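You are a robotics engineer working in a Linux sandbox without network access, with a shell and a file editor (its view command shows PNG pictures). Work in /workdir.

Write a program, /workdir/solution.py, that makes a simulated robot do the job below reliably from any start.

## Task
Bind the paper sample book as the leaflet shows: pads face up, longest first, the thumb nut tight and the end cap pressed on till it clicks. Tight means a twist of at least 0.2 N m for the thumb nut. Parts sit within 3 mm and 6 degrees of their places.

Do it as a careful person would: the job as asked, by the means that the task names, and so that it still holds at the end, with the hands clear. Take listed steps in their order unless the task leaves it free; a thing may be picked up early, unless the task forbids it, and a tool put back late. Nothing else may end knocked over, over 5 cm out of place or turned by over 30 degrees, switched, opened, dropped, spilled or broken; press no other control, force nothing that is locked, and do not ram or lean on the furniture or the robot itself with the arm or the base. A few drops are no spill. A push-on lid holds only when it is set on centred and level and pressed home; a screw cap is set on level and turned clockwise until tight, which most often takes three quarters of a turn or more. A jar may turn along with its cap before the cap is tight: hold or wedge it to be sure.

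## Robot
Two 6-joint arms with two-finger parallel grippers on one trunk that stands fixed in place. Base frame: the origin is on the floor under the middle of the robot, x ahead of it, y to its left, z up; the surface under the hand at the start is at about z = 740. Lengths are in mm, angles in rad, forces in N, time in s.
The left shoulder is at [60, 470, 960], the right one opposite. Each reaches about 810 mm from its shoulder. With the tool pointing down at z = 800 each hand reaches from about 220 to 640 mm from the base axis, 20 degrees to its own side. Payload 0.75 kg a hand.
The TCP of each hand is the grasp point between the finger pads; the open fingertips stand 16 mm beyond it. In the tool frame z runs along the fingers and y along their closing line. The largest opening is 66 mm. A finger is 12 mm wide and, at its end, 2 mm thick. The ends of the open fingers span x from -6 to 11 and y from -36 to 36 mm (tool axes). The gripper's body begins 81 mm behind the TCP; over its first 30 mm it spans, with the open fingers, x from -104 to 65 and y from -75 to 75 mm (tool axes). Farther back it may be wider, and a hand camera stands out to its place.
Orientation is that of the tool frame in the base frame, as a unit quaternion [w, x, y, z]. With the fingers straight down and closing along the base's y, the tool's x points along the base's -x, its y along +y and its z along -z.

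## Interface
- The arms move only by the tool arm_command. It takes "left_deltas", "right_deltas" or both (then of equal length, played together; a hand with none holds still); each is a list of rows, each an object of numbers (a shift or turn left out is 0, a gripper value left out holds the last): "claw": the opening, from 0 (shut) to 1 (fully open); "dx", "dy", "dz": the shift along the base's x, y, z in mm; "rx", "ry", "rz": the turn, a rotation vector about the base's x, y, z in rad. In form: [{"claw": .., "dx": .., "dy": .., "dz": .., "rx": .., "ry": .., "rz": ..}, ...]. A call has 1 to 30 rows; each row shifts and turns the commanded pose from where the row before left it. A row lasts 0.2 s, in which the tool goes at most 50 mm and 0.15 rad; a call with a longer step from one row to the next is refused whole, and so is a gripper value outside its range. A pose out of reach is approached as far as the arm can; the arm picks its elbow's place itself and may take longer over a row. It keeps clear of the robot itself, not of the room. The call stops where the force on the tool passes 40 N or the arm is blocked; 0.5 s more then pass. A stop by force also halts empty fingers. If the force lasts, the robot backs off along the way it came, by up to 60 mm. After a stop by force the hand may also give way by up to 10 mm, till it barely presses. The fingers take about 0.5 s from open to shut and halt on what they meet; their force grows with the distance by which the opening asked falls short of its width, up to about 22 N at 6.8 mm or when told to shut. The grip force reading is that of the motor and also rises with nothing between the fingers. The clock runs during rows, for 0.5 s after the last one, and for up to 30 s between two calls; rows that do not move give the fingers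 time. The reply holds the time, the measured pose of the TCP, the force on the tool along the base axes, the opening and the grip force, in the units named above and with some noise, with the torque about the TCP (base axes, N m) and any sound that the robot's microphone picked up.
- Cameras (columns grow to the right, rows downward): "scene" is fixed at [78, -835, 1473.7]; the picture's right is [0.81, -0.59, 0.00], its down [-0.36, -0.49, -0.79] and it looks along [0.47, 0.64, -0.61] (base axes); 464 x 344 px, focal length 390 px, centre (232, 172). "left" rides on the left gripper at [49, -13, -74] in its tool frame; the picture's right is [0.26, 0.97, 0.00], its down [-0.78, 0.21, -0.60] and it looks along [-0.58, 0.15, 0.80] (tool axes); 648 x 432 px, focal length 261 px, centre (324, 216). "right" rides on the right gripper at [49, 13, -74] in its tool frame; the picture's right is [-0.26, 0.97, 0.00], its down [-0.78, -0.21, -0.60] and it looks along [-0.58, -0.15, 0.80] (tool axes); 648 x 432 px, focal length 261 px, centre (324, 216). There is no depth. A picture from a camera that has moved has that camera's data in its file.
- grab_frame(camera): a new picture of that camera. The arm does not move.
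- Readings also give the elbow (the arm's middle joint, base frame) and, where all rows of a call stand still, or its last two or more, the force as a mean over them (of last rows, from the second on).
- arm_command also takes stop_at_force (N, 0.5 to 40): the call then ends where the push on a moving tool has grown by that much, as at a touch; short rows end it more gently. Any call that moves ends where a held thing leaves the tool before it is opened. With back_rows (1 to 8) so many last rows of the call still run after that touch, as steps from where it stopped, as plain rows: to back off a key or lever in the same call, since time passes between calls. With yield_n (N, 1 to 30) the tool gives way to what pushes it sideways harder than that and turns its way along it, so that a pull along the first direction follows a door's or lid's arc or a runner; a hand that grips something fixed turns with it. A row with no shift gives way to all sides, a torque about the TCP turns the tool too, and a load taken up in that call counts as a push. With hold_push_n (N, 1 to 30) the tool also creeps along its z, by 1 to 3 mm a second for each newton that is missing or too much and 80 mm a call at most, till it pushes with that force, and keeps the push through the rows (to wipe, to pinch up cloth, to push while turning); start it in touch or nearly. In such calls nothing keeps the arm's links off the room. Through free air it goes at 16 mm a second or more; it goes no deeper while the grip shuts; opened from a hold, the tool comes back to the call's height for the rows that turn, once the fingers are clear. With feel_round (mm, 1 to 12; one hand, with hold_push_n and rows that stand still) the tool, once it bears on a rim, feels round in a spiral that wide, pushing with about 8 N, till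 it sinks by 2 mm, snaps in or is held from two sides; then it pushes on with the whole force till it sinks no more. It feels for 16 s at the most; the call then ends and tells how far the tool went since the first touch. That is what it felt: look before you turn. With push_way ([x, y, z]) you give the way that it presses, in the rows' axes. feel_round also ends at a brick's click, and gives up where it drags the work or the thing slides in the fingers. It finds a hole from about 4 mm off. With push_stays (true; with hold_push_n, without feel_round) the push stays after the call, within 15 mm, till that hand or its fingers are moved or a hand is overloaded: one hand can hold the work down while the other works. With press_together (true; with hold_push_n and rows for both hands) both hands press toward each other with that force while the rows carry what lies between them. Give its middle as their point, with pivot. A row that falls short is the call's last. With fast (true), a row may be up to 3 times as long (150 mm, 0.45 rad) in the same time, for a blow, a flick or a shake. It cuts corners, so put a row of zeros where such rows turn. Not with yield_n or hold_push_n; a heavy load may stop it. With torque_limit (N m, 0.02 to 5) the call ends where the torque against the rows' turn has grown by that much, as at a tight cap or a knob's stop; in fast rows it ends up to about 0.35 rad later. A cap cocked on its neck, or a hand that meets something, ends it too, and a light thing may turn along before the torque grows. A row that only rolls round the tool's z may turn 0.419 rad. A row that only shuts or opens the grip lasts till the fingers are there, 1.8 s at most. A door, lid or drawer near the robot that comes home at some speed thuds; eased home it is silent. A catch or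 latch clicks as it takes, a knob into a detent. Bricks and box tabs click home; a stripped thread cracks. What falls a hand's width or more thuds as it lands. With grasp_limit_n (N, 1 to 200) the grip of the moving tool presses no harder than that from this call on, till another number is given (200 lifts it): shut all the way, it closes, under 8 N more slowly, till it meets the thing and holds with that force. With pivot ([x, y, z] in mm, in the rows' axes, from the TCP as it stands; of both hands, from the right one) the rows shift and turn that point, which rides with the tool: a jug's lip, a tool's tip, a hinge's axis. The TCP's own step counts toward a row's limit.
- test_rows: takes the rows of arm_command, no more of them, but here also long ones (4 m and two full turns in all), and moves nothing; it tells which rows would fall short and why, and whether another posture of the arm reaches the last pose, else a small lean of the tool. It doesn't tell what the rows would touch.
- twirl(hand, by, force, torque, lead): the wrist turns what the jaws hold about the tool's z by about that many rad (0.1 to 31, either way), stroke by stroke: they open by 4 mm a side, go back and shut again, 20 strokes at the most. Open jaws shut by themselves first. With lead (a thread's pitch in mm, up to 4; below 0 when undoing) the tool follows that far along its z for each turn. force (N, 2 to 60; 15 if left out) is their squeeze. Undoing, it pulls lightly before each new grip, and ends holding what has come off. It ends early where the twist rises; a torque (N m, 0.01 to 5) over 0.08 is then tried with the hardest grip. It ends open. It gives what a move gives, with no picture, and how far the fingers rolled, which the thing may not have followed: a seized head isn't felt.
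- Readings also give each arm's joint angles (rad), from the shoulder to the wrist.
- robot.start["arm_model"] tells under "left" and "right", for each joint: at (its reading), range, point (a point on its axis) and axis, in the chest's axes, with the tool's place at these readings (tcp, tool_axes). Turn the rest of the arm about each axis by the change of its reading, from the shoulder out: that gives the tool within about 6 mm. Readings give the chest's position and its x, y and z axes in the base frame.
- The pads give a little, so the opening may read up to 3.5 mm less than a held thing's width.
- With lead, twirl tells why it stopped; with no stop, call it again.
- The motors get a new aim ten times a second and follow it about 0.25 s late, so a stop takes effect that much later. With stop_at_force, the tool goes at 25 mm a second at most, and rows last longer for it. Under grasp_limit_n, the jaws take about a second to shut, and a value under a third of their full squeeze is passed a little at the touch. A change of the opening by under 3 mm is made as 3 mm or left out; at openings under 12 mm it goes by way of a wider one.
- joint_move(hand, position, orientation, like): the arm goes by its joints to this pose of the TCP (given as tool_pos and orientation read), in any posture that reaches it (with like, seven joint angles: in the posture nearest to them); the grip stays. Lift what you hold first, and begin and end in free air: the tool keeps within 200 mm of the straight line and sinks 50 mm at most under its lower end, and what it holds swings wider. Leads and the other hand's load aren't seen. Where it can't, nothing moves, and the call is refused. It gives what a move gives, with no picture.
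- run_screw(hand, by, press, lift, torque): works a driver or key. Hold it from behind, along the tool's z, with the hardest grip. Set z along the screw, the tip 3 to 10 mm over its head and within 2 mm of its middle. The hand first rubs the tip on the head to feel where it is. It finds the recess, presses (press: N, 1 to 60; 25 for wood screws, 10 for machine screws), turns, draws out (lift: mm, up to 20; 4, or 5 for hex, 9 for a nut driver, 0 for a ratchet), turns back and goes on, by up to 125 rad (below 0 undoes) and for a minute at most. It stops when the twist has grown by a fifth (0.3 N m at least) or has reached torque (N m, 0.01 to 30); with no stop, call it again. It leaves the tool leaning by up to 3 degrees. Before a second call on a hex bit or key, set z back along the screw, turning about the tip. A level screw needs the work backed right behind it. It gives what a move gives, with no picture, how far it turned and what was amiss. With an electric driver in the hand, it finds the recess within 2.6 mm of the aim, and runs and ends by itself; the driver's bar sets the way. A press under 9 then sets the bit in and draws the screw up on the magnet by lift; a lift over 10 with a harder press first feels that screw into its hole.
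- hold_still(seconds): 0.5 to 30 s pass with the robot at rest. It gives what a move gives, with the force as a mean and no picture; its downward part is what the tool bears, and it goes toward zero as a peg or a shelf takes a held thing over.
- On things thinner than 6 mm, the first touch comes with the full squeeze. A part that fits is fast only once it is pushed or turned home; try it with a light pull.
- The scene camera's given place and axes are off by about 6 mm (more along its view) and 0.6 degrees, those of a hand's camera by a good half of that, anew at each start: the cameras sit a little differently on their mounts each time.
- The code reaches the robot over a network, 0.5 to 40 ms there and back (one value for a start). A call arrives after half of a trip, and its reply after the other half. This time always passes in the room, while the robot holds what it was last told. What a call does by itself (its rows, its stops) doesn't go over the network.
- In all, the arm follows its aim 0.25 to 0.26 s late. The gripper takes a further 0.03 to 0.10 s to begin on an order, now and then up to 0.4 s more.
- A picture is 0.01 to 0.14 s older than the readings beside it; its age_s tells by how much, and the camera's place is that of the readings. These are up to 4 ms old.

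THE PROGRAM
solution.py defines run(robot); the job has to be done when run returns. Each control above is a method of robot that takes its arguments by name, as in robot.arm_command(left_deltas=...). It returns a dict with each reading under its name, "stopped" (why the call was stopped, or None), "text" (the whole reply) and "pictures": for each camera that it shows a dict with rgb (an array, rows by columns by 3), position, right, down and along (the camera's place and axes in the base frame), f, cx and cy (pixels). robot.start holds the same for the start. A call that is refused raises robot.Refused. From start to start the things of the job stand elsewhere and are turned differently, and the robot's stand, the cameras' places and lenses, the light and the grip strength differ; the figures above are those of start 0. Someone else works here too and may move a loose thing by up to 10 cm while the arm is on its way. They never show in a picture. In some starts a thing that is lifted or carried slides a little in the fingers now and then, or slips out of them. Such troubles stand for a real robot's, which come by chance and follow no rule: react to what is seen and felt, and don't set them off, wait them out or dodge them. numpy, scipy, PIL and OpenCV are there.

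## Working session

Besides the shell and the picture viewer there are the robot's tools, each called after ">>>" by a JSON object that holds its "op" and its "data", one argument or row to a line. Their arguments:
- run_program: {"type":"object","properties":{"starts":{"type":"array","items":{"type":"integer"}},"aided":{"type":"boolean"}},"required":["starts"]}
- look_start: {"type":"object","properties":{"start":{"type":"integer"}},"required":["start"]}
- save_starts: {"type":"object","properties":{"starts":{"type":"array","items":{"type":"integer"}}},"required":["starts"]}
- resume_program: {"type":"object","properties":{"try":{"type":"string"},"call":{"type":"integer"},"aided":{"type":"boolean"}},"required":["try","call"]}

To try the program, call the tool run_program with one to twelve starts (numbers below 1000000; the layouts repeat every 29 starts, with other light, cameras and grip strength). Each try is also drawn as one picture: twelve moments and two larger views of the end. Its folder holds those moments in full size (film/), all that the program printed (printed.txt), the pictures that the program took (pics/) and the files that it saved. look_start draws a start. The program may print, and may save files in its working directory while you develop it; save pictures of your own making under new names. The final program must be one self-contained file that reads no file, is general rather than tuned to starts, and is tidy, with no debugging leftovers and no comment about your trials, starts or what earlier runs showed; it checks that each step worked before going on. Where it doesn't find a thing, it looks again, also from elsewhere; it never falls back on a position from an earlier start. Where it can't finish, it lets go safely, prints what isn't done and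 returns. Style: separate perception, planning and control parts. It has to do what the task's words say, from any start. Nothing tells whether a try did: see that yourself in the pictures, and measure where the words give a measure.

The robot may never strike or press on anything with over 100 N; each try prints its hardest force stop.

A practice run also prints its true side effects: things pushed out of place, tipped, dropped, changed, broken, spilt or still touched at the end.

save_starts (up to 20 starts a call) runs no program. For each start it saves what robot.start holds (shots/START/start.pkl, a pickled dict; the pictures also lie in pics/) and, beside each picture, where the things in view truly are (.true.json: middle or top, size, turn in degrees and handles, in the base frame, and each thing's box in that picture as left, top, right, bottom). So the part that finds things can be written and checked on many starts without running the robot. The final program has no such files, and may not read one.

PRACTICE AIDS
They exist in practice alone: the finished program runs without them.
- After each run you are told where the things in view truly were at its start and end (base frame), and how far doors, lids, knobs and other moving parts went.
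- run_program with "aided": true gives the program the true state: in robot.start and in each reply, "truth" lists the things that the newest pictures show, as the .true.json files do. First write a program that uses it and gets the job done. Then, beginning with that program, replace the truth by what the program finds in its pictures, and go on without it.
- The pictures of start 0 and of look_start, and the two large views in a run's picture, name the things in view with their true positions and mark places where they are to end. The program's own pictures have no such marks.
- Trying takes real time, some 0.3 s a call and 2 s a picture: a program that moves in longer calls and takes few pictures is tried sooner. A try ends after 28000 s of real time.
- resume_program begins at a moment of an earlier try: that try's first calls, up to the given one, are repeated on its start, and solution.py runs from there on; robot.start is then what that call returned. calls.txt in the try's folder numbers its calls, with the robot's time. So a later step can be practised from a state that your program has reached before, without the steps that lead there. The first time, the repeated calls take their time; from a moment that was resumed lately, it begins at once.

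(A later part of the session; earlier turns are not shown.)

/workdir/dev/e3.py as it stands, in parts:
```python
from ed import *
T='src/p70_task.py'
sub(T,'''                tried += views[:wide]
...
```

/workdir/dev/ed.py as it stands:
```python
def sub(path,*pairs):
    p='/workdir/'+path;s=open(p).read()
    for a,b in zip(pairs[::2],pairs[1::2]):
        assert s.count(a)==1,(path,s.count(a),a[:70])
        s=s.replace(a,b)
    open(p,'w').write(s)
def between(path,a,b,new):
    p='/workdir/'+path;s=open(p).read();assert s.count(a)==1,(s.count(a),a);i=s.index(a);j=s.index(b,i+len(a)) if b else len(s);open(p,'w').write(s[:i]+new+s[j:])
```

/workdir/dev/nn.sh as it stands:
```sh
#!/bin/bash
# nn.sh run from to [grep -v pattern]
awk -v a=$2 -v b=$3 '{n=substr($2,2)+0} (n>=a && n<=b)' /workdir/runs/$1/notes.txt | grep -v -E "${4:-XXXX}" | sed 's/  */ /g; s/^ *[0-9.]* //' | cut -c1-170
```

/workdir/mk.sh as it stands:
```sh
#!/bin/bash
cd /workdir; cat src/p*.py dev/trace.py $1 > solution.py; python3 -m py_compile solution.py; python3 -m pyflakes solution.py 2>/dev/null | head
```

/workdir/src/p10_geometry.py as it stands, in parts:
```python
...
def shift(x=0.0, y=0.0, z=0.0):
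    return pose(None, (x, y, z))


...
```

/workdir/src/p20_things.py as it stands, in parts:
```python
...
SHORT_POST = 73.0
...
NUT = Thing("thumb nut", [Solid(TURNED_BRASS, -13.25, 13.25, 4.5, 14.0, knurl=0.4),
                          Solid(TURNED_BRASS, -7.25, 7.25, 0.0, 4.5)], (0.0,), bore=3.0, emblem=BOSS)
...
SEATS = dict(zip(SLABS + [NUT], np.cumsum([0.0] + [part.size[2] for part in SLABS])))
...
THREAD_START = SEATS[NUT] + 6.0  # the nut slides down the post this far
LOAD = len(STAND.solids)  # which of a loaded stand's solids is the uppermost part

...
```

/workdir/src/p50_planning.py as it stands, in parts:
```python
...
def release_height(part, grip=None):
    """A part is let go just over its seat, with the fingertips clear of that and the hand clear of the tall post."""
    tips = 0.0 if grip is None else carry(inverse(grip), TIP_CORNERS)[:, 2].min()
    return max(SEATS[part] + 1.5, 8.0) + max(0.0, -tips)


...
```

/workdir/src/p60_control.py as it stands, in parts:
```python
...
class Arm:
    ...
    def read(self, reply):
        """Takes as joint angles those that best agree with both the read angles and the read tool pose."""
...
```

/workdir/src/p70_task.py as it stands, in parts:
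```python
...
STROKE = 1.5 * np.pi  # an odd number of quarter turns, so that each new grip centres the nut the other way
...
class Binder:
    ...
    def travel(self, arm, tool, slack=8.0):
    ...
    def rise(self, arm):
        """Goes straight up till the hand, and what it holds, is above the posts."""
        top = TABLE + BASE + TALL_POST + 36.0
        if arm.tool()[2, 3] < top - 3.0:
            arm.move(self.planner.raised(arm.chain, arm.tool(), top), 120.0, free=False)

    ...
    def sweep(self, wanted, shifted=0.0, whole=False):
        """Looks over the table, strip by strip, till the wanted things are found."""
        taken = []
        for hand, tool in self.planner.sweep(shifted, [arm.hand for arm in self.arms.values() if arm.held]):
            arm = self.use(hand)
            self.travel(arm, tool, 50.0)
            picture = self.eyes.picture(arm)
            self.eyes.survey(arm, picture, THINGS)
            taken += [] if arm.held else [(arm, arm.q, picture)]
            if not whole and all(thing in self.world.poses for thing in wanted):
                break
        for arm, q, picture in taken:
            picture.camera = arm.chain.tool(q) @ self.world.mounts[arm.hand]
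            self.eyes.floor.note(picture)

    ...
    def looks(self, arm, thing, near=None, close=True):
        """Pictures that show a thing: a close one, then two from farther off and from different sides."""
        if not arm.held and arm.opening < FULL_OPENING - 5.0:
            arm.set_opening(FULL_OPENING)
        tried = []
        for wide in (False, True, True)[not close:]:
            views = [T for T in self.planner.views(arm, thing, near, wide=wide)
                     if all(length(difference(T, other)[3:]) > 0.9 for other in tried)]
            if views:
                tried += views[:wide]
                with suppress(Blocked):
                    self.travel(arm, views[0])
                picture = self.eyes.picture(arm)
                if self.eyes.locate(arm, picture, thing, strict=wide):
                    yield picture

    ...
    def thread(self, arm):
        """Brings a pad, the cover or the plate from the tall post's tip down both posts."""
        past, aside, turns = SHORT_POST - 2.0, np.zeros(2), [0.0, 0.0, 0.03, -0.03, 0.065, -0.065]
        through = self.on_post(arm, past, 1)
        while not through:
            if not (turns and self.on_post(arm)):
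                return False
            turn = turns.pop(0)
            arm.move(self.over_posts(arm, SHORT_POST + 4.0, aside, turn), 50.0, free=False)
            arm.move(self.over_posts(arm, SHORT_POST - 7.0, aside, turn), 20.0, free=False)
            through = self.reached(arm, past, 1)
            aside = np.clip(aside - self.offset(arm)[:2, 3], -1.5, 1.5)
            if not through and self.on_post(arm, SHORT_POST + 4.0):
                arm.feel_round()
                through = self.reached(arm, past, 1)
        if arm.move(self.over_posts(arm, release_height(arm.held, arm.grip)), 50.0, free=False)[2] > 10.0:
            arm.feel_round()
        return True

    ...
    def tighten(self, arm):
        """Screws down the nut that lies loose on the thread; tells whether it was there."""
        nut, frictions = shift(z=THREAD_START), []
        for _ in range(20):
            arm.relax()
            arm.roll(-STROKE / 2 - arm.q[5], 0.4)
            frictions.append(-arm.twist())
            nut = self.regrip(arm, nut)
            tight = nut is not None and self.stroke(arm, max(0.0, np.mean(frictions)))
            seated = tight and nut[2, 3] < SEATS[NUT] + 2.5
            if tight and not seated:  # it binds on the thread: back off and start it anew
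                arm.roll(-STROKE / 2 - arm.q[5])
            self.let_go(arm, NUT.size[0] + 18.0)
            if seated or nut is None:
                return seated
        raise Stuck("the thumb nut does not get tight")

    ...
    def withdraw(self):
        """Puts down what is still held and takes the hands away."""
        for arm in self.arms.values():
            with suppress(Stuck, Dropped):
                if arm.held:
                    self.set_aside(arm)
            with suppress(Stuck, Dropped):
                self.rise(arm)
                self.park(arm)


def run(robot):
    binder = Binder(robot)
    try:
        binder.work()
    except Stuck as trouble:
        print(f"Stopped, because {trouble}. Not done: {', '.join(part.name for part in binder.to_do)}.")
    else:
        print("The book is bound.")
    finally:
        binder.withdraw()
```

```bash
cd /workdir/dev; sed -n '946,1500p' ../runs/043_start80/notes.txt | cut -c1-170 | grep -v "^.*! arm_command" | awk 'NR<150 || NR>330' | head -260
```

```text
 679.7 #572  > tighten R
 682.8 #574   < roll -2.36 True -2.35 -0.02 45.10
 682.8 #575   < observe r stand sh0.45 sc0.96 sp0.09 mk0.84 (469.6,-247.0,753.8 y166.3 s0.0)
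 682.8 #575   < on_stand thumb [-0.23  0.05 80.86  0.    0.   -0.  ] 1
 684.0 #576   < move R (469.8,-247.1,855.1 y-23.6 s0.0) [ 0.59 -0.17  0.15  0.08  0.07 -0.01] [-15.50 -7.40 -0.70]
 684.0 #577   < observe r stand sh0.46 sc0.72 sp0.04 mk0.78 (469.8,-247.0,753.8 y166.3 s0.0)
 684.0 #577   < on_stand thumb [ 0.18  0.18 81.1   0.    0.01  0.  ] 1
 686.2 #579   < set_opening R 0.00 23.10
 697.2 #580    T thumb [ 463. -252.  841.  -94.    0.] -> [ 463. -253.  840.   30.    0.]
 698.7 #581    T thumb [ 463. -253.  840.   30.    0.] -> [ 463. -253.  840.   -2.    0.]
 698.7 #581   < roll 4.71 True 2.34 0.09 23.00
 703.8 #584   < roll -4.71 True -2.36 -0.01 43.90
 703.8 #585   < observe r stand sh0.45 sc0.83 sp0.02 mk0.51 (470.6,-247.4,753.8 y166.2 s0.0)
 703.8 #585   < on_stand thumb [ 0.64  0.3  80.43  0.    0.01  0.  ] 1
 706.5 #587   < set_opening R 0.00 23.00
 716.7 #588    T thumb [ 463. -253.  840.   -2.    0.] -> [ 463. -253.  839.  121.    0.]
 718.2 #589    T thumb [ 463. -253.  839.  121.    0.] -> [ 463. -253.  839.   89.    0.]
 718.2 #589   < roll 4.72 True 2.35 0.06 23.00
 723.3 #592   < roll -4.71 True -2.35 -0.02 43.90
 723.3 #593   < observe r stand sh0.45 sc0.87 sp0.02 mk0.56 (470.3,-247.7,753.8 y166.1 s0.0)
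 723.3 #593   < on_stand thumb [ 0.74  0.13 79.53  0.01  0.01  0.  ] 1
 724.6 #594   < move R (469.6,-247.6,853.8 y-23.7 s0.0) [-0.32 -0.34  0.45  0.24  0.13  0.41] [16.90 8.50 -3.40]
 724.6 #595   < observe r stand sh0.46 sc0.83 sp0.03 mk0.49 (470.1,-247.7,753.8 y165.9 s0.0)
 724.6 #595   < on_stand thumb [ 0.47  0.15 79.43  0.    0.   -0.  ] 1
 726.8 #597   < set_opening R 0.00 23.00
 735.3 #598    T thumb [ 463. -253.  839.   89.    0.] -> [ 463. -254.  839. -148.    0.]
 736.8 #599    T thumb [ 463. -254.  839. -148.    0.] -> [ 463. -254.  838.  179.    0.]
 736.8 #599   < roll 4.71 True 2.35 0.11 23.00
 742.0 #602   < roll -4.71 True -2.35 0.02 43.90
 742.0 #603   < observe r stand sh0.45 sc0.83 sp0.02 mk0.57 (469.9,-249.0,753.8 y165.5 s0.0)
 742.0 #603   < on_stand thumb [ 0.23  0.33 79.08  0.01 -0.    0.  ] 1
 744.2 #605   < set_opening R 0.00 23.10
 753.1 #606    T thumb [ 463. -254.  838.  180.    0.] -> [ 463. -254.  838.  -58.    0.]
 755.0 #607    T thumb [ 463. -254.  838.  -58.    0.] -> [ 463. -254.  838.  -90.    0.]
 755.0 #607   < roll 4.71 True 2.34 0.02 23.00
 760.2 #610   < roll -4.70 True -2.36 -0.01 43.90
 760.2 #611   < observe r stand sh0.45 sc0.79 sp0.05 mk0.64 (468.2,-247.4,754.0 y165.6 s0.0)
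 760.2 #611   < on_stand thumb [-0.45  0.58 78.94 -0.   -0.01 -0.  ] 1
 761.4 #612   < move R (468.4,-248.1,853.4 y-23.8 s0.0) [ 0.03  0.52  0.1   0.33 -0.2   0.24] [16.50 8.60 -4.00]
 761.4 #613   < observe r stand sh0.45 sc0.75 sp0.04 mk0.72 (467.7,-247.1,754.0 y165.5 s0.0)
 761.4 #613   < on_stand thumb [-0.81  0.82 79.68 -0.   -0.02 -0.  ] 1
 764.4 #615    T clamp [ 449. -251.  824.  165.    0.] -> [ 449. -249.  824.  165.    0.]
 764.4 #615   < set_opening R 0.00 23.10
 772.1 #616    T thumb [ 463. -254.  838.  -90.    0.] -> [ 463. -254.  837.   32.    0.]
 773.6 #617    T thumb [ 463. -254.  837.   32.    0.] -> [ 463. -254.  837.    0.    0.]
 773.6 #617   < roll 4.69 True 2.35 0.05 23.10
 778.8 #620   < roll -4.71 True -2.35 -0.08 44.10
 778.8 #621   < observe r stand sh0.46 sc0.69 sp0.06 mk0.54 (467.5,-246.3,754.0 y165.6 s0.0)
 778.8 #621   < on_stand thumb [-1.21  0.91 79.53 -0.   -0.02 -0.  ] 1
 781.0 #623   < set_opening R 0.00 23.00
 790.9 #624    T thumb [ 463. -254.  837.    0.    0.] -> [ 463. -254.  836.  123.    0.]
 792.4 #625    T thumb [ 463. -254.  836.  123.    0.] -> [ 463. -254.  836.   91.    0.]
 792.4 #625   < roll 4.71 True 2.34 0.09 23.10
 797.5 #628   < roll -4.70 True -2.35 -0.04 44.10
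 797.5 #629   < on_stand thumb [-1.4   0.68 78.7   0.   -0.02  0.  ] 1
 799.1 #630   < move R (468.7,-247.3,853.2 y-24.0 s0.0) [-0.61  0.56  0.03 -0.23  0.04  0.76] [-14.60 -7.50 0.80]
 799.1 #631   < on_stand thumb [ 0.24  0.03 78.22  0.01 -0.01 -0.  ] 1
 801.2 #633   < set_opening R 0.00 23.10
 809.4 #634    T thumb [ 463. -254.  836.   91.    0.] -> [ 463. -254.  836. -147.    0.]
 810.9 #635    T thumb [ 463. -254.  836. -147.    0.] -> [ 463. -254.  835. -179.    0.]
 810.9 #635   < roll 4.69 True 2.34 0.11 23.10
 816.0 #638   < roll -4.71 True -2.36 -0.03 44.10
 816.0 #639   < observe r stand sh0.44 sc0.69 sp0.05 mk0.56 (467.7,-246.4,754.0 y165.7 s0.0)
 816.0 #639   < on_stand thumb [-0.82  0.73 77.62 -0.   -0.01 -0.  ] 1
 817.5 #640   < move R (468.2,-247.3,852.1 y-23.4 s0.0) [ 0.74  0.84  0.95  0.08 -0.08  0.53] [4.50 2.80 0.70]
 817.5 #641   < observe r stand sh0.44 sc0.68 sp0.06 mk0.51 (467.4,-246.1,754.0 y165.6 s0.0)
 817.5 #641   < on_stand thumb [-1.01  0.8  77.72  0.   -0.01 -0.  ] 1
 820.6 #643   < set_opening R 0.00 23.10
 830.0 #644    T thumb [ 463. -254.  835. -179.    0.] -> [ 463. -254.  835.  -57.    0.]
 831.5 #645    T thumb [ 463. -254.  835.  -57.    0.] -> [ 463. -254.  835.  -89.    0.]
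 831.5 #645   < roll 4.70 True 2.34 0.19 23.10
 836.6 #648   < roll -4.71 True -2.35 -0.09 44.10
 836.6 #649   < observe r stand sh0.44 sc0.70 sp0.05 mk0.53 (467.3,-245.9,754.0 y165.5 s0.0)
 836.6 #649   < on_stand thumb [-1.1   0.82 77.16 -0.   -0.01 -0.  ] 1
 838.1 #650   < move R (468.2,-247.0,851.6 y-24.0 s0.0) [ 0.73 -0.44 -0.08  0.2  -0.03  0.33] [9.10 5.40 1.90]
 838.1 #651   < on_stand thumb [-1.15  0.97 76.99 -0.   -0.01 -0.  ] 1
 840.4 #653   < set_opening R 0.00 23.10
 841.9 #654    T thumb [ 463. -254.  835.  -89.    0.] -> [ 463. -254.  835. -109.    0.]
 841.9 #654   < roll 4.69 False -2.00 -0.15 23.10
 842.8 #655   < roll 0.03 True -2.00 0.18 23.10
 843.7 #656   < roll 0.03 True -1.97 0.28 23.10
 844.7 #657   < roll 0.03 True -1.94 0.28 23.10
 845.6 #658   < roll 0.03 True -1.91 0.30 23.10
 846.5 #659   < roll 0.03 True -1.88 0.32 23.10
 847.4 #660   < roll 0.03 True -1.85 0.36 23.10
 848.3 #661   < roll 0.03 True -1.82 0.32 23.30
 849.2 #662   < roll 0.03 True -1.79 0.38 23.30
 851.0 #663    T thumb [ 463. -254.  835. -117.    0.] -> [ 463. -254.  835.  -94.    0.]
 851.0 #663   < roll -0.56 True -2.33 -0.11 23.10
 854.7 #667   < roll -0.02 True -2.36 -0.01 44.10
 854.7 #668   < observe r stand sh0.44 sc0.70 sp0.05 mk0.51 (467.4,-246.8,754.0 y165.3 s0.0)
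 854.7 #668   < on_stand thumb [-0.86  0.81 76.79 -0.01 -0.02 -0.  ] 1
 856.0 #669   < move R (468.0,-247.8,851.3 y-23.5 s0.0) [ 1.11  0.52 -0.2  -0.17 -0.24 -0.43] [-13.50 -8.70 -0.50]
 856.0 #670   < on_stand thumb [-0.79  0.74 77.02 -0.   -0.01 -0.  ] 1
 858.7 #672   < set_opening R 0.00 23.10
 860.2 #673    T thumb [ 463. -254.  835.  -94.    0.] -> [ 463. -254.  835. -110.    0.]
 860.2 #673   < roll 4.67 False -1.98 -0.17 23.10
 861.1 #674   < roll 0.03 True -1.98 0.18 23.00
 862.0 #675   < roll 0.03 True -1.95 0.18 23.10
 863.0 #676   < roll 0.03 True -1.92 0.22 23.10
 863.9 #677   < roll 0.03 True -1.89 0.37 23.10
 864.9 #678   < roll 0.03 True -1.87 0.26 23.30
 865.8 #679   < roll 0.03 True -1.83 0.36 23.40
 867.3 #680    T thumb [ 463. -254.  835. -113.    0.] -> [ 463. -254.  835.  -94.    0.]
 867.3 #680   < roll -0.52 True -2.33 -0.14 23.10
 871.0 #684   < roll -0.01 True -2.34 -0.09 44.10
 871.0 #685   < on_stand thumb [-0.91  0.55 76.81  0.   -0.01 -0.  ] 1
 873.2 #687   < set_opening R 0.00 23.10
 874.4 #688    T thumb [ 463. -255.  835.  -94.    0.] -> [ 463. -255.  835. -104.    0.]
 874.4 #688   < roll 4.69 False -2.12 -0.23 23.00
 875.3 #689   < roll 0.03 True -2.12 0.09 23.00
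 876.2 #690   < roll 0.03 True -2.10 0.14 23.00
 877.1 #691   < roll 0.03 True -2.07 0.19 23.00
 878.1 #692   < roll 0.03 True -2.03 0.25 23.00
 879.0 #693   < roll 0.03 True -2.01 0.34 23.00
 879.9 #694   < roll 0.03 True -1.97 0.25 23.10
 880.8 #695   < roll 0.03 True -1.95 0.35 23.10
 881.8 #696   < roll 0.03 True -1.92 0.28 23.10
 882.7 #697   < roll 0.03 True -1.88 0.31 23.10
 883.6 #698   < roll 0.03 True -1.86 0.42 23.10
 885.1 #699    T thumb [ 463. -255.  835. -116.    0.] -> [ 463. -255.  835.  -93.    0.]
 885.1 #699   < roll -0.50 True -2.33 -0.13 23.10
 888.8 #703   < roll -0.03 True -2.35 -0.00 44.10
 888.8 #704   < observe r stand sh0.45 sc0.73 sp0.09 mk0.60 (467.1,-247.0,754.0 y165.3 s0.0)
 888.8 #704   < on_stand thumb [-0.8   0.81 76.84 -0.   -0.01 -0.  ] 1
 891.5 #706   < set_opening R 0.00 23.10
 892.7 #707    T thumb [ 463. -255.  835.  -93.    0.] -> [ 463. -255.  835. -103.    0.]
 892.7 #707   < roll 4.70 False -2.14 -0.26 23.10
 893.6 #708   < roll 0.03 True -2.14 0.07 23.10
 894.5 #709   < roll 0.03 True -2.11 0.20 23.10
 895.4 #710   < roll 0.03 True -2.08 0.23 23.10
 896.3 #711   < roll 0.03 True -2.05 0.32 23.10
 897.3 #712   < roll 0.03 True -2.02 0.23 23.10
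 898.2 #713   < roll 0.03 True -2.00 0.34 23.10
 899.1 #714   < roll 0.03 True -1.96 0.28 23.10
 900.0 #715   < roll 0.03 True -1.94 0.39 23.10
 901.5 #716    T thumb [ 463. -255.  835. -113.    0.] -> [ 463. -255.  835.  -92.    0.]
 901.5 #716   < roll -0.42 True -2.33 -0.12 23.10
 905.2 #720   < roll -0.02 True -2.34 -0.08 44.10
 905.2 #721   < observe r stand sh0.45 sc0.68 sp0.07 mk0.58 (466.8,-247.4,754.0 y165.1 s0.0)
 905.2 #721   < on_stand thumb [-0.85  0.76 76.75  0.   -0.01 -0.  ] 1
 907.4 #723   < set_opening R 0.00 23.00
 908.6 #724    T thumb [ 463. -255.  835.  -92.    0.] -> [ 463. -255.  835. -103.    0.]
 908.6 #724   < roll 4.69 False -2.14 -0.26 23.00
 909.5 #725   < roll 0.03 True -2.13 0.19 23.00
 910.4 #726   < roll 0.03 True -2.11 0.20 23.00
 911.3 #727   < roll 0.03 True -2.08 0.19 23.00
 912.2 #728   < roll 0.03 True -2.06 0.33 23.00
 913.1 #729   < roll 0.03 True -2.02 0.27 23.00
```

```bash
cd /workdir/dev; python3 - <<'EOF'
import glob,re
for d in sorted(glob.glob('../runs/03[6-9]*')+glob.glob('../runs/04*')):
    try: N=open(d+'/notes.txt').read()
    except: continue
    if '> tighten' not in N: continue
    out=[]
    for seg in N.split('> tighten')[1:]:
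        seg=seg.split('< tighten')[0]
        full=len(re.findall(r'< roll [34]\.\d+ True',seg));z=re.findall(r'on_stand thumb \[\s*\S+\s+\S+\s+(\S+)',seg);back=len(re.findall(r'< roll -\S+ True -2\.\d+ \S+ 2[2-4]\.',seg))
        out.append(f"{full}+{len(re.findall(r'< roll [34][.]..... False|< roll [34][.].. False',seg))} z{z[0] if z else ''}>{z[-1] if z else ''} b{back}")
    print(d[8:],*out,end=' | ')
EOF
```

```text
038_start139 8+1 z80.3>74.52 b0 | 038_start34 8+1 z80.28>73.75 b0 | 038_start36 8+1 z80.55>74.68 b0 | 038_start39 8+1 z80.28>73.74 b0 | 038_start41 8+6 z80.87>76.4 b5 | 038_start42 8+1 z81.>74.48 b0 | 038_start43 8+1 z81.11>74.6 b0 | 038_start44 8+1 z80.39>74.21 b0 | 038_start45 8+1 z79.52>73.97 b0 | 038_start46 8+1 z80.12>73.78 b0 | 038_start48 8+1 z80.02>74.37 b0 | 039_start49 8+1 z80.42>74.31 b0 | 039_start50 8+1 z80.77>74.72 b0 | 039_start51 8+1 z79.22>73.7 b0 | 039_start52 8+1 z79.71>74.03 b0 | 039_start53 8+1 z80.07>74.28 b0 | 039_start54 8+1 z80.14>74.45 b0 | 040_start58 8+1 z80.34>74.93 b0 | 040_start59 8+1 z80.22>75.88 b0 | 040_start60 8+1 z80.19>73.85 b0 | 040_start62 8+1 z80.77>75.24 b0 | 040_start63 8+1 z80.63>74.44 b0 | 041_start61 8+1 z80.57>75.1 b0 | 042_start64 8+1 z80.79>75.3 b0 | 042_start65 8+1 z80.89>75.35 b0 | 042_start67 8+1 z79.84>74.35 b0 | 042_start68 8+1 z80.35>74.05 b0 | 042_start69 8+1 z79.27>73.35 b0 | 042_start70 8+1 z80.22>74.59 b0 | 042_start71 8+1 z81.32>74.32 b0 | 042_start72 8+1 z80.78>75.19 b0 | 042_start73 8+1 z80.48>74.62 b0 | 042_start74 8+1 z80.42>74.8 b0 | 042_start75 8+1 z80.34>74.3 b0 | 043_start66 8+1 z80.87>75.64 b0 | 043_start67 8+4 z80.37>76.19 b3 | 043_start76 8+1 z80.62>75. b0 | 043_start77 8+1 z80.65>74.53 b0 | 043_start78 8+1 z80.93>74.78 b0 | 043_start79 8+1 z80.77>74.14 b0 | 043_start80 8+12 z80.86>76.86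 b12 | 043_start81 8+1 z79.9>73.85 b0 | 043_start82 8+1 z80.38>73.27 b0 | 043_start83 8+1 z80.87>75.28 b0 | 043_start84 8+1 z80.23>74.25 b0 | 043_start85 8+1 z80.08>74.12 b0 | 
```

```bash
cd /workdir/dev; cat > e4.py <<'EOF'
from ed import *
T='src/p70_task.py'
sub(T,'''        nut, frictions = shift(z=THREAD_START), []
''','''        nut, frictions, turned = shift(z=THREAD_START), [], 0.0
''',
'''            seated = tight and nut[2, 3] < SEATS[NUT] + 2.5
''','''            turned += STROKE * (not tight)
            seated = tight and min(nut[2, 3], THREAD_START - LEAD * turned) < SEATS[NUT] + 2.0
''',
'''            self.travel(arm, tool, 50.0)
            picture''','''            with suppress(Blocked):
                self.travel(arm, tool, 50.0)
            picture''',
'''            with suppress(Stuck, Dropped):
                if arm.held:''','''            with suppress(Stuck, Dropped, self.robot.Refused):
                if arm.held:''',
'''            with suppress(Stuck, Dropped):
                self.rise(arm)''','''            with suppress(Stuck, Dropped, self.robot.Refused):
                self.rise(arm)''',
'''    except Stuck as trouble:''','''    except (Stuck, robot.Refused) as trouble:''')
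sub('src/p20_things.py','''LOAD = len''','''LEAD = 1.0 / (2 * np.pi)  # and then sinks this far for each rad that it is turned
LOAD = len''')
EOF
python3 e4.py; ./nn.sh 043_start85 515 600 'turn \[' | cut -c1-170
```

```text
#515 < set_opening R 0.00 25.10
#516 T clamp [ 550. -585. 753. -159. 25.] -> [ 548. -585. 785. -159. 25.]
#516 < move R (554.6,-582.4,799.7 y-154.0 s24.8) [-1.63 -0.35 -2.06 0.02 0.54 0.08] [3.40 -0.50 -9.40]
#517 grip True [-0.63 0.19 0.04 -0.68 1.17 -0.07] tip [16.12 -0.06 0.41]
#517 < pick True
#517 > aim R
#518 T clamp [ 548. -585. 786. -159. 25.] -> [ 512. -219. 911. 75. 1.]
#519 T clamp [ 512. -219. 911. 75. 1.] -> [ 514. -218. 885. 75. 2.]
#520 T clamp [ 514. -218. 885. 75. 2.] -> [ 512. -220. 875. 75. 1.]
#520 < move R (520.1,-217.0,891.9 y75.7 s10.2) [-1.18 -1.8 -4.07 -0.35 0.45 0.02] [-18.90 -12.00 -2.20]
#521 grip True [-1.16 0.16 -1.08 -0.39 0.17 0.35] tip [17.28 -0.34 1.54]
#521 < observe r stand sh0.23 sc0.95 sp0.02 mk0.91 (539.9,-218.5,753.8 y75.2 s0.0)
#521 < aim True
#522 T clamp [ 512. -220. 875. 75. 1.] -> [ 537. -203. 861. 75. 1.]
#522 < move R (546.0,-201.1,879.1 y75.4 s9.4) [-1.55 -1.08 -4.62 -0.23 0.72 0.03] [-25.40 -13.90 -2.70]
#523 T clamp [ 537. -203. 861. 75. 1.] -> [ 538. -204. 857. 75. 2.]
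#524 T clamp [ 538. -204. 857. 75. 2.] -> [ 537. -204. 861. 75. 2.]
#524 < move R (546.0,-201.1,879.1 y75.4 s9.4) [-1.87 -2.25 -4.56 -0.4 0.42 0.15] [2.50 1.60 -6.10]
#525 T clamp [ 537. -204. 861. 75. 2.] -> [ 538. -203. 857. 75. 2.]
#526 T clamp [ 538. -203. 857. 75. 2.] -> [ 536. -203. 861. 75. 1.]
#526 < move R (546.0,-201.1,879.1 y75.4 s9.4) [-3.29 -1.08 -4.63 -0.48 0.63 0.12] [-24.70 -16.20 -3.80]
#527 T clamp [ 536. -203. 861. 75. 1.] -> [ 536. -203. 859. 75. 2.]
#527 < line_up [ -1.05 1.79 100.38 -0.16 0.03 0.24]
#528 T clamp [ 536. -203. 859. 75. 2.] -> [ 534. -204. 857. 75. 1.]
#529 grip True [ 0.94 -0.51 1.42 -0.16 0.72 -0.08] tip [16.33 0.19 0.32]
#529 < observe r stand sh0.22 sc0.98 sp0.13 mk1.00 (540.0,-218.7,753.8 y75.3 s0.0)
#529 < reached 97.70 False [ -1.1 2.32 100.28 -0.11 1.03 0.13]
#529 > feel_round
#530 ! arm_command the right tool went since the first touch: [1.2, -1.1, -14.3] stopped in row 3 (right hand): it sank and bears again, or is held from two sides; the co
#530 T clamp [ 534. -204. 857. 75. 1.] -> [ 536. -205. 845. 76. 20.]
#531 grip True [ 0.31 0. 7.9 -0.16 18.62 0.23] tip [17.6 0.14 -2.06]
#531 < observe r stand sh0.24 sc0.98 sp0.07 mk0.98 (539.7,-218.8,753.8 y75.2 s0.0)
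#531 < reached 97.70 False [-0.96 0.78 93.74 -0.39 19.66 0.5 ]
#533 T clamp [ 536. -205. 845. 76. 20.] -> [ 533. -206. 873. 76. 21.]
#533 < move R (542.8,-203.8,890.0 y75.9 s10.4) [-2.76 -0.98 -6.96 -0.47 0.82 -0.19] [5.10 3.70 -6.90]
#533 > aim R
#534 T clamp [ 533. -206. 873. 76. 21.] -> [ 522. -212. 916. 76. 21.]
#535 T clamp [ 522. -212. 916. 76. 21.] -> [ 524. -248. 917. 76. 1.]
#536 T clamp [ 524. -248. 917. 76. 1.] -> [ 526. -247. 897. 76. 1.]
#537 T clamp [ 526. -247. 897. 76. 1.] -> [ 522. -249. 874. 76. 1.]
#537 < move R (531.6,-250.1,888.7 y75.4 s9.4) [-3.2 -1.17 -4.16 -0.35 0.33 0.19] [2.60 0.70 4.70]
#538 grip True [ 0.02 0.17 -0.06 -0.05 0.03 -0.04] tip [17.58 -0.02 -1.99]
#538 < observe r stand sh0.25 sc1.00 sp0.18 mk0.95 (539.6,-219.1,753.8 y75.2 s0.0)
#538 < aim True
#539 T clamp [ 522. -249. 874. 76. 1.] -> [ 535. -207. 860. 76. 1.]
#539 < move R (544.3,-206.3,874.7 y75.5 s9.9) [-3.36 -2.79 -4.81 -0.61 0.67 -0.06] [-18.10 -10.00 -1.70]
#540 T clamp [ 535. -207. 860. 76. 1.] -> [ 537. -204. 865. 76. 1.]
#540 < move R (544.3,-206.3,874.7 y75.5 s9.9) [-1.47 -0.56 -0.1 -0.32 0.45 0.02] [-8.20 -4.00 -3.20]
#541 T clamp [ 537. -204. 865. 76. 1.] -> [ 539. -203. 864. 76. 1.]
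#542 < line_up [ 1.03 -0.92 107.79 -0.65 -0.44 0.22]
#543 T clamp [ 538. -204. 864. 76. 0.] -> [ 536. -204. 851. 76. 1.]
#544 grip True [ 0.04 0.06 -0.23 -0.2 2.01 -0.33] tip [17.6 0.02 -1.15]
#544 < observe r stand sh0.29 sc1.00 sp0.31 mk0.95 (539.7,-219.1,753.8 y75.0 s0.0)
#544 < reached 97.70 True [-0.25 0.93 94.28 0.29 2.36 0.06]
#545 T clamp [ 536. -204. 851. 76. 1.] -> [ 538. -204. 842. 76. 1.]
#545 < move R (543.2,-207.4,853.4 y75.5 s11.5) [ 0.74 0.86 -0.91 -0.11 -0.05 0.33] [20.40 10.10 -3.10]
#545 > thread R
#546 T clamp [ 538. -204. 842. 76. 1.] -> [ 538. -204. 834. 76. 1.]
#546 < move R (543.2,-207.4,844.4 y75.5 s11.5) [ 0.91 0.86 0.12 -0.16 -0.07 0.13] [2.40 0.90 4.80]
#547 T clamp [ 538. -204. 834. 76. 1.] -> [ 538. -204. 828. 76. 1.]
#547 < move R (543.2,-207.4,833.4 y75.5 s11.5) [ 1.08 0.7 4.17 -0.02 -0.23 -0.16] [7.40 2.90 13.80]
#548 grip True [-0.02 -0.6 1.23 -0.07 0.14 0.91] tip [17.63 0.35 -2.33]
#548 < observe r stand sh0.27 sc1.00 sp0.53 mk0.96 (540.2,-219.0,753.8 y75.4 s0.0)
#548 < reached 71.00 False [ 0.75 -1.14 71.46 -0.35 0.13 0.37]
#548 > feel_round
#549 ! arm_command the right tool went since the first touch: [-0.7, -0.6, -0.4]
#550 grip True [-0.01 0.01 0.09 -0.01 0.04 -0.12] tip [17.64 0.38 -2.41]
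#550 < observe r stand sh0.27 sc1.00 sp0.63 mk0.97 (539.9,-219.6,753.8 y74.8 s0.0)
#550 < reached 71.00 False [ 0.7 -0.66 71.28 -0.94 -0.29 -0.06]
#552 T clamp [ 537. -204. 828. 75. 1.] -> [ 536. -206. 831. 75. 2.]
#552 < move R (541.8,-208.3,843.1 y74.5 s11.7) [ 0.13 -0.26 -2.54 -0.17 -0.05 0.04] [2.20 1.90 -8.90]
#553 T clamp [ 536. -206. 831. 75. 2.] -> [ 537. -205. 828. 74. 1.]
#553 < move R (541.8,-208.3,832.1 y74.5 s11.7) [ 1.65 0.33 5.51 0.2 -0.22 -0.17] [-16.40 -7.40 8.60]
#554 grip True [ 0.02 0.02 -0. -0. -0.01 -0.05] tip [17.62 0.37 -2.41]
#554 < observe r stand sh0.27 sc1.00 sp0.66 mk0.97 (539.6,-219.6,753.8 y74.8 s0.0)
#554 < reached 71.00 False [ 0.15 -0.66 71.45 -0.22 -0.25 -0.25]
#554 > feel_round
#555 ! arm_command the right tool went since the first touch: [-2.0, -1.3, -0.2]
#556 grip True [-0.06 -0. 0.05 -0.03 -0.02 -0.04] tip [17.69 0.39 -2.46]
#556 < observe r stand sh0.28 sc0.75 sp0.60 mk0.75 (538.8,-220.9,753.8 y74.4 s0.0)
#556 < reached 71.00 False [ 0. 0.32 71.21 -1.07 -1.72 0.09]
#558 T clamp [ 536. -206. 828. 74. 0.] -> [ 535. -206. 831. 76. 2.]
#558 < move R (540.0,-209.5,843.1 y75.9 s11.6) [ 1.05 0.54 -2.38 0.21 -0.17 -0.11] [-13.10 -6.10 -1.90]
#559 T clamp [ 535. -206. 831. 76. 2.] -> [ 536. -206. 828. 76. 1.]
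#559 < move R (540.0,-209.5,832.1 y75.9 s11.6) [ 2.67 0.99 5.51 0.33 -0.73 0.14] [5.60 1.30 11.50]
#560 grip True [ 0.06 -0. -0.01 -0.01 -0.01 0.02] tip [17.63 0.39 -2.45]
#560 < observe r stand sh0.27 sc0.95 sp0.59 mk0.93 (539.2,-220.5,753.8 y74.5 s0.0)
#560 < reached 71.00 False [ 0.44 -0.7 71.46 -0.6 -0.51 1.8 ]
#560 > feel_round
#561 ! arm_command the right tool went since the first touch: [-2.4, -1.4, 0.1]
#561 T clamp [ 536. -206. 828. 76. 1.] -> [ 534. -207. 828. 74. 1.]
#562 grip True [-0.07 0. 0.01 -0.04 -0.02 -0.01] tip [17.7 0.39 -2.47]
#562 < observe r stand sh0.27 sc0.79 sp0.74 mk0.76 (537.5,-221.5,753.8 y73.5 s0.0)
#562 < reached 71.00 False [-0.1 0.26 71.19 -1.64 -2.39 0.73]
#564 T clamp [ 535. -207. 828. 74. 1.] -> [ 534. -207. 831. 72. 2.]
#564 < move R (539.4,-210.8,843.0 y71.5 s11.6) [ 0.51 1.01 -1.94 0.12 -0.27 0.53] [-12.30 -5.30 -3.30]
#565 T clamp [ 534. -207. 831. 72. 2.] -> [ 536. -207. 828. 72. 1.]
#565 < move R (539.4,-210.8,832.0 y71.5 s11.6) [ 2.02 0.86 5.81 0.34 -0.37 0.09] [-6.60 -3.40 8.40]
#566 grip True [ 0.02 -0.01 0.06 -0.04 0.04 -0.01] tip [17.68 0.41 -2.51]
#566 < observe r stand sh0.27 sc0.98 sp0.69 mk0.96 (538.1,-221.6,753.8 y73.9 s0.0)
#566 < reached 71.00 False [ 0.02 0.34 71.83 -0.33 -0.39 -2.08]
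#566 > feel_round
#567 ! arm_command the right tool went since the first touch: [0.3, -1.1, -0.4]
#568 grip True [-0.03 0. -0.01 -0.04 -0.01 0. ] tip [17.71 0.41 -2.51]
#568 < observe r stand sh0.28 sc0.97 sp0.69 mk0.95 (538.0,-221.9,753.8 y73.7 s0.0)
#568 < reached 71.00 False [-0.42 -0.57 70.99 -0.74 -2.17 -0.94]
#570 T clamp [ 536. -208. 828. 73. 1.] -> [ 534. -207. 831. 77. 2.]
#570 < move R (539.1,-210.9,843.0 y77.1 s11.6) [ 0.63 0.81 -2.09 0.19 0.02 0.1 ] [-15.10 -6.10 -1.60]
#571 T clamp [ 534. -207. 831. 77. 2.] -> [ 536. -206. 828. 77. 1.]
#571 < move R (539.1,-211.0,832.0 y77.1 s11.6) [ 3.03 1.66 5.96 0.57 -0.75 -0.22] [9.60 3.60 13.10]
#572 grip True [ 0.07 -0.08 0.09 0.02 0.01 0.01] tip [17.64 0.48 -2.6 ]
#572 < observe r stand sh0.28 sc0.72 sp0.63 mk0.78 (538.3,-221.6,753.8 y73.5 s0.0)
#572 < reached 71.00 False [ 0.97 -1.26 71.9 -0.61 -0.73 3.7 ]
#572 > feel_round
#573 ! arm_command the right tool went since the first touch: [-1.1, -2.0, -0.4]
#573 T clamp [ 536. -206. 828. 77. 1.] -> [ 535. -208. 828. 76. 0.]
#574 grip True [-0.06 0.09 0.1 -0.03 0.04 0. ] tip [17.7 0.39 -2.69]
#574 < observe r stand sh0.28 sc0.77 sp0.49 mk0.85 (537.9,-222.3,753.8 y73.2 s0.0)
#574 < reached 71.00 False [-0.13 -1.26 71.39 -1.11 -1.73 3.64]
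#576 T clamp [ 535. -208. 828. 76. 0.] -> [ 535. -208. 831. 70. 2.]
#576 < move R (540.3,-211.9,842.8 y69.2 s11.7) [ 0.59 1.07 -1.33 -0.06 -0.15 0.41] [9.00 3.40 -7.70]
#577 T clamp [ 535. -208. 831. 70. 2.] -> [ 535. -207. 828. 70. 2.]
#577 < move R (540.3,-212.0,831.8 y69.2 s11.7) [ 1.12 2.1 6.27 0.32 -0.35 0.68] [1.10 0.30 11.90]
#578 grip True [ 0.02 0.01 0.09 -0.01 0.05 -0.09] tip [17.68 0.41 -2.76]
#578 < observe r stand sh0.27 sc0.95 sp0.57 mk0.93 (537.6,-222.1,753.8 y73.4 s0.0)
#578 < reached 71.00 False [ 0.8 0.5 72.23 -0.27 -0.37 -3.35]
#578 > feel_round
#579 ! arm_command the right tool went since the first touch: [-1.7, -3.2, -0.1]
#579 T stand [ 551. -154. 797. 73. 0.] -> [ 552. -156. 797. 72. 0.]
#579 T white [ 552. -153. 757. 73. 0.] -> [ 553. -156. 757. 71. 0.]
#579 T pink [ 550. -160. 764. 73. 0.] -> [ 551. -162. 764. 71. 0.]
#579 T yellow [ 547. -164. 771. 74. 0.] -> [ 548. -166. 771. 72. 0.]
#579 T blue [ 547. -169. 778. 73. 0.] -> [ 547. -171. 778. 71. 0.]
#579 T green [ 546. -175. 785. 73. 0.] -> [ 546. -177. 785. 71. 0.]
#579 T orange [ 543. -181. 792. 73. 0.] -> [ 543. -183. 792. 71. 0.]
#579 T purple [ 542. -186. 799. 73. 0.] -> [ 542. -188. 799. 71. 0.]
#579 T cream [ 540. -191. 806. 73. 0.] -> [ 540. -193. 806. 71. 0.]
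#579 T red [ 539. -196. 813. 73. 0.] -> [ 539. -198. 813. 71. 0.]
#579 T cover [ 537. -201. 819. 73. 0.] -> [ 537. -203. 819. 71. 0.]
#579 T clamp [ 535. -207. 828. 70. 2.] -> [ 534. -210. 828. 69. 1.]
#580 grip True [-0.05 -0.11 0.14 -0. 0.01 0.17] tip [17.74 0.47 -2.9 ]
#580 < observe r stand sh0.27 sc0.95 sp0.59 mk0.93 (536.2,-223.9,753.8 y71.8 s0.0)
#580 < reached 71.00 False [-0.34 0.55 71.82 -0.65 -2.03 -3.03]
#580 < thread False
#580 > set_aside R
#582 T clamp [ 534. -210. 828. 69. 1.] -> [ 536. -210. 879. 69. 1.]
#582 < move R (539.6,-213.0,890.0 y68.5 s13.7) [ 1.93 0.04 -1.35 -0.26 0.07 -0.22] [-0.20 -0.50 -9.30]
#582 > put_down R (332.0,-226.0,743.4 y-90.0 s0.0)
#583 T clamp [ 536. -210. 879. 69. 1.] -> [ 536. -210. 918. 69. 1.]
#584 T clamp [ 536. -210. 918. 69. 1.] -> [ 327. -237. 925. -90. 4.]
#585 T clamp [ 327. -237. 925. -90. 4.] -> [ 334. -231. 798. -89. 6.]
#586 T clamp [ 334. -231. 798. -89. 6.] -> [ 329. -236. 782. -90. 4.]
#586 < move R (332.1,-238.2,790.2 y-90.4 s11.8) [ 2.02 2.13 1.14 0.44 -0.23 -0.23] [2.00 2.70 4.60]
#587 grip True [-0.13 0.04 0.16 0.02 0.13 -0.07] tip [17.88 0.45 -3.02]
#588 T clamp [ 329. -236. 782. -90. 4.] -> [ 329. -237. 756. -90. 3.]
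#588 < move R (332.0,-238.3,765.1 y-90.3 s11.9) [ 1.27 2.07 0.06 0.27 0.06 -0.17] [-1.50 -1.20 5.20]
#589 T clamp [ 329. -237. 756. -90. 3.] -> [ 329. -238. 748. -89. 3.]
#589 < move R (332.0,-238.3,755.4 y-90.3 s11.9) [ 1.99 0.66 1.4 0.06 -0.24 0.2 ] [2.60 1.90 4.70]
#590 T clamp [ 329. -238. 748. -89. 3.] -> [ 330. -239. 743. -90. 0.]
#591 < move R (332.5,-228.4,800.7 y-90.1 s11.9) [-0.94 0.54 3.97 0.04 -0.59 0.05] [-0.20 -1.10 -9.10]
#591 > approach R clamp route[right c1.1 x6 lean0 turn-0 w26 ] True
#591 > inspect R clamp (333.9,-230.8,761.2 y90.2 s0.2)
#596 < observe r clamp sh1.00 sc0.96 sp0.09 mk1.00 (334.8,-226.5,740.0 y-90.5 s0.0)
#596 < inspect pic
#596 < observe r end sh1.00 sc0.97 sp0.03 mk0.85 (446.2,-247.9,740.0 y19.0 s0.0)
#598 < move R (334.8,-232.0,801.1 y89.5 s0.0) [-0.2 0.27 1.05 0.16 -0.14 0.2 ] [-8.60 -7.00 3.20]
#599 < observe r clamp sh1.00 sc1.00 sp0.10 mk1.00 (334.8,-226.6,740.0 y-90.4 s0.0)
#599 < approach route[right c-0.9 x6 lean0 turn-0 w26 ]
#599 > pick R clamp x6 lean0 turn-0 w26
```

```bash
cd /workdir/dev; ./nn.sh 043_start81 48 100 'turn \[' | cut -c1-170 | grep -v "observe . [a-r,t-z]"
```

```text
#48 > approach L white route[left c12.0 x62 lean23 turn180 w48 (332.0,46.0,740.0 y-90.0 s0.0)] True
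#48 > inspect L white (529.0,87.7,767.1 y-97.8 s22.9)
#50 < move L (531.4,105.1,808.6 y-97.8 s22.9) [ 0.61 -0.16 -0.75 -0.26 -0.1 0.2 ] [2.20 -2.90 4.80]
#51 < inspect pic
#51 < approach route[left c10.0 x62 lean23 turn180 w48 (332.0,46.0,740.0 y-90.0 s0.0)]
#51 > pick L white x62 lean23 turn180 w48
#52 < move L (529.1,94.4,780.0 y-97.7 s22.9) [-1.37 1.75 -3.95 0.18 0.08 0.21] [-4.10 2.60 4.00]
#53 < move L (528.8,91.6,773.6 y-97.7 s22.9) [-2.18 0.98 -0.98 0.22 0.08 -0.07] [-20.60 13.10 4.60]
#54 < move L (528.8,91.6,773.6 y-97.7 s22.9) [-0.06 0.4 -1.78 0.01 0.41 -0.11] [-22.10 13.70 4.00]
#55 < move L (528.4,88.9,767.2 y-97.7 s22.9) [ 0.6 1.41 -1.24 0.17 0.08 -0.2 ] [-19.50 14.30 5.00]
#56 < set_opening L 0.00 47.20
#57 T white [535. 75. 756. -98. 0.] -> [535. 76. 784. -98. 1.]
#57 < move L (529.8,90.0,800.8 y-97.8 s22.8) [ 0.4 0.99 -5.54 0.65 0.48 0.11] [0.80 -0.50 -8.80]
#58 grip True [ 0.15 -0.14 -0.08 0.08 -0.1 -0.08] tip [69.36 0.14 0.38]
#58 < pick True
#58 > put_down L (332.0,46.0,740.0 y-90.0 s0.0)
#59 T white [535. 76. 784. -98. 1.] -> [535. 76. 823. -98. 1.]
#60 T white [535. 76. 823. -98. 1.] -> [341. -31. 828. -91. 0.]
#61 T white [341. -31. 828. -91. 0.] -> [343. -37. 801. -91. 2.]
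#62 T white [343. -37. 801. -91. 2.] -> [341. -31. 779. -91. 0.]
#62 < move L (332.1,-15.1,788.7 y-90.0 s22.7) [ 1.97 -2.5 1.19 -0.12 -0.21 0. ] [2.40 -3.20 5.40]
#63 grip True [ 0.08 -0.03 -0.19 0.1 -0.03 0.03] tip [69.28 0.13 0.53]
#64 T white [341. -31. 779. -91. 0.] -> [340. -31. 754. -91. 0.]
#64 < move L (332.1,-15.0,763.9 y-90.0 s22.7) [ 0.48 -2.42 1.04 -0.33 -0.15 -0.07] [1.70 -3.30 4.00]
#65 T white [340. -31. 754. -91. 0.] -> [339. -30. 746. -91. 0.]
#65 < move L (332.1,-15.0,754.2 y-90.0 s22.7) [ 0.07 -1.83 2.51 -0.31 -0.12 -0.14] [-5.60 8.60 9.70]
#66 T white [339. -30. 746. -91. 0.] -> [339. -30. 743. -91. 0.]
#67 < move L (335.4,1.8,798.1 y-89.4 s23.0) [ 0.62 0.38 -0.68 0.46 0.15 -0.06] [9.70 -13.90 -8.70]
#68 > approach R white route[right c1.8 x8 lean11 turn-0 w48 ] True
#68 > inspect R white (332.2,36.2,758.0 y89.9 s11.1)
#69 T stand [ 426. -155. 797. 48. 0.] -> [ 365. -184. 797. 41. 0.]
#70 < move R (332.1,27.5,802.2 y89.9 s11.1) [-0.12 -0.98 -2.8 -0.24 -0.12 0.03] [-7.40 -11.30 4.10]
#71 < inspect pic
#71 < approach route[right c-0.2 x8 lean11 turn-0 w48 ]
#71 > pick R white x8 lean11 turn-0 w48
#72 < move R (332.6,32.8,769.2 y89.8 s11.4) [-0.83 -0.67 -2.39 -0.39 0.09 -0.06] [-9.00 -16.10 5.50]
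#73 < move R (332.6,34.1,762.4 y89.8 s11.4) [-0.29 0.61 -1.06 0.08 0.12 0.1 ] [-9.40 -16.40 5.20]
#74 < move R (332.6,35.5,755.5 y89.8 s11.4) [ 0.9 0.13 0.7 0.28 -0.17 0.1 ] [-9.10 -15.20 7.10]
#75 < set_opening R 0.00 47.50
#76 T white [340. -29. 744. -91. 0.] -> [339. -33. 770. -90. 1.]
#76 < move R (333.2,37.9,791.2 y89.8 s11.8) [ -0.76 -3.67 -10.09 -1.11 0.59 0.23] [0.40 -0.70 -8.90]
#77 grip True [-0.75 -0.09 -0.23 -0.05 0.12 0.16] tip [0.79 0.07 1.78]
#77 < pick True
#77 > aim R
#78 T white [339. -33. 770. -90. 1.] -> [338. -33. 910. -91. 2.]
#79 T white [338. -33. 910. -91. 2.] -> [ 457. -188. 913. 48. 1.]
#80 T white [ 457. -188. 913. 48. 1.] -> [ 460. -185. 896. 48. 2.]
#81 T white [ 460. -185. 896. 48. 2.] -> [ 459. -187. 882. 48. 1.]
#81 < move R (412.6,-229.0,892.5 y-131.7 s11.7) [ 1.12 0.27 2.79 0.39 -0.63 -0.03] [-3.70 -3.20 2.50]
#82 grip True [-0.21 -0.05 0.08 -0.07 -0.04 0.05] tip [1. 0.13 1.7 ]
#83 T white [ 459. -187. 882. 48. 1.] -> [ 445. -177. 887. 48. 0.]
#84 < move R (399.9,-217.6,906.4 y-131.7 s11.8) [-0.48 -0.54 -4.29 -0.19 0.12 -0.08] [2.30 2.20 -7.80]
#85 grip True [-0.1 0. 0.11 -0.07 0. 0.01] tip [1.1 0.12 1.58]
#86 T white [ 445. -176. 888. 48. 0.] -> [ 355. -501. 1002. 0. 13.]
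#86 > inspect L stand
#86 > sweep [stand] 0.00
```

```bash
cd /workdir/dev; cat > e5.py <<'EOF'
from ed import *
T='src/p70_task.py'
sub(T,'''        past, aside, turns = SHORT_POST - 2.0, np.zeros(2), [0.0, 0.0, 0.03, -0.03, 0.065, -0.065]
''','''        past = max(SHORT_POST - 2.0, release_height(arm.held, arm.grip))
        aside, turns = np.zeros(2), [0.0, 0.0, 0.03, -0.03, 0.065, -0.065]
''')
EOF
python3 e5.py; cat > unused.py <<'EOF'
import ast,glob,collections,re
src=''.join(open(f).read() for f in sorted(glob.glob('/workdir/src/p*.py')));t=ast.parse(src)
words=collections.Counter(re.findall(r'[A-Za-z_]\w*',src))
used=collections.Counter([n.id for n in ast.walk(t) if isinstance(n,ast.Name) and isinstance(n.ctx,ast.Load)]+[n.attr for n in ast.walk(t) if isinstance(n,ast.Attribute) and isinstance(n.ctx,ast.Load)])
for n in ast.walk(t):
    if isinstance(n,(ast.FunctionDef,ast.ClassDef)) and not used[n.name] and not n.name.startswith('__'): print('def',n.name)
    if isinstance(n,ast.Attribute) and isinstance(n.ctx,ast.Store) and not used[n.attr]: print('attr',n.attr)
    if isinstance(n,(ast.Import,ast.ImportFrom)):
        for a in n.names:
            if not used[a.asname or a.name]: print('import',a.name)
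    if isinstance(n,ast.FunctionDef):
        ld={m.id for m in ast.walk(n) if isinstance(m,ast.Name) and isinstance(m.ctx,ast.Load)}
        st={m.id for m in ast.walk(n) if isinstance(m,ast.Name) and isinstance(m.ctx,ast.Store)}|{a.arg for a in n.args.args}
        if st-ld-{'_','self'}: print(n.name,st-ld)
for n in t.body:
    if isinstance(n,ast.Assign):
        for m in ast.walk(n.targets[0]):
            if isinstance(m,ast.Name) and not used[m.id]: print('const',m.id)
import builtins
defined={m.id for m in ast.walk(t) if isinstance(m,ast.Name) and isinstance(m.ctx,ast.Store)}|{m.name for m in ast.walk(t) if isinstance(m,(ast.FunctionDef,ast.ClassDef,ast.ExceptHandler))}|{m.arg for m in ast.walk(t) if isinstance(m,ast.arg)}|{a.asname or a.name for m in ast.walk(t) if isinstance(m,(ast.Import,ast.ImportFrom)) for a in m.names}|set(dir(builtins))
print('undefined',{m.id for m in ast.walk(t) if isinstance(m,ast.Name)}-defined, 'longest line',max(map(len,src.split('\n'))))
EOF
python3 unused.py; cd ..; ./mk.sh; rm -rf old/src_044; cp -r src old/src_044
```

```text
def run
undefined set() longest line 130
```

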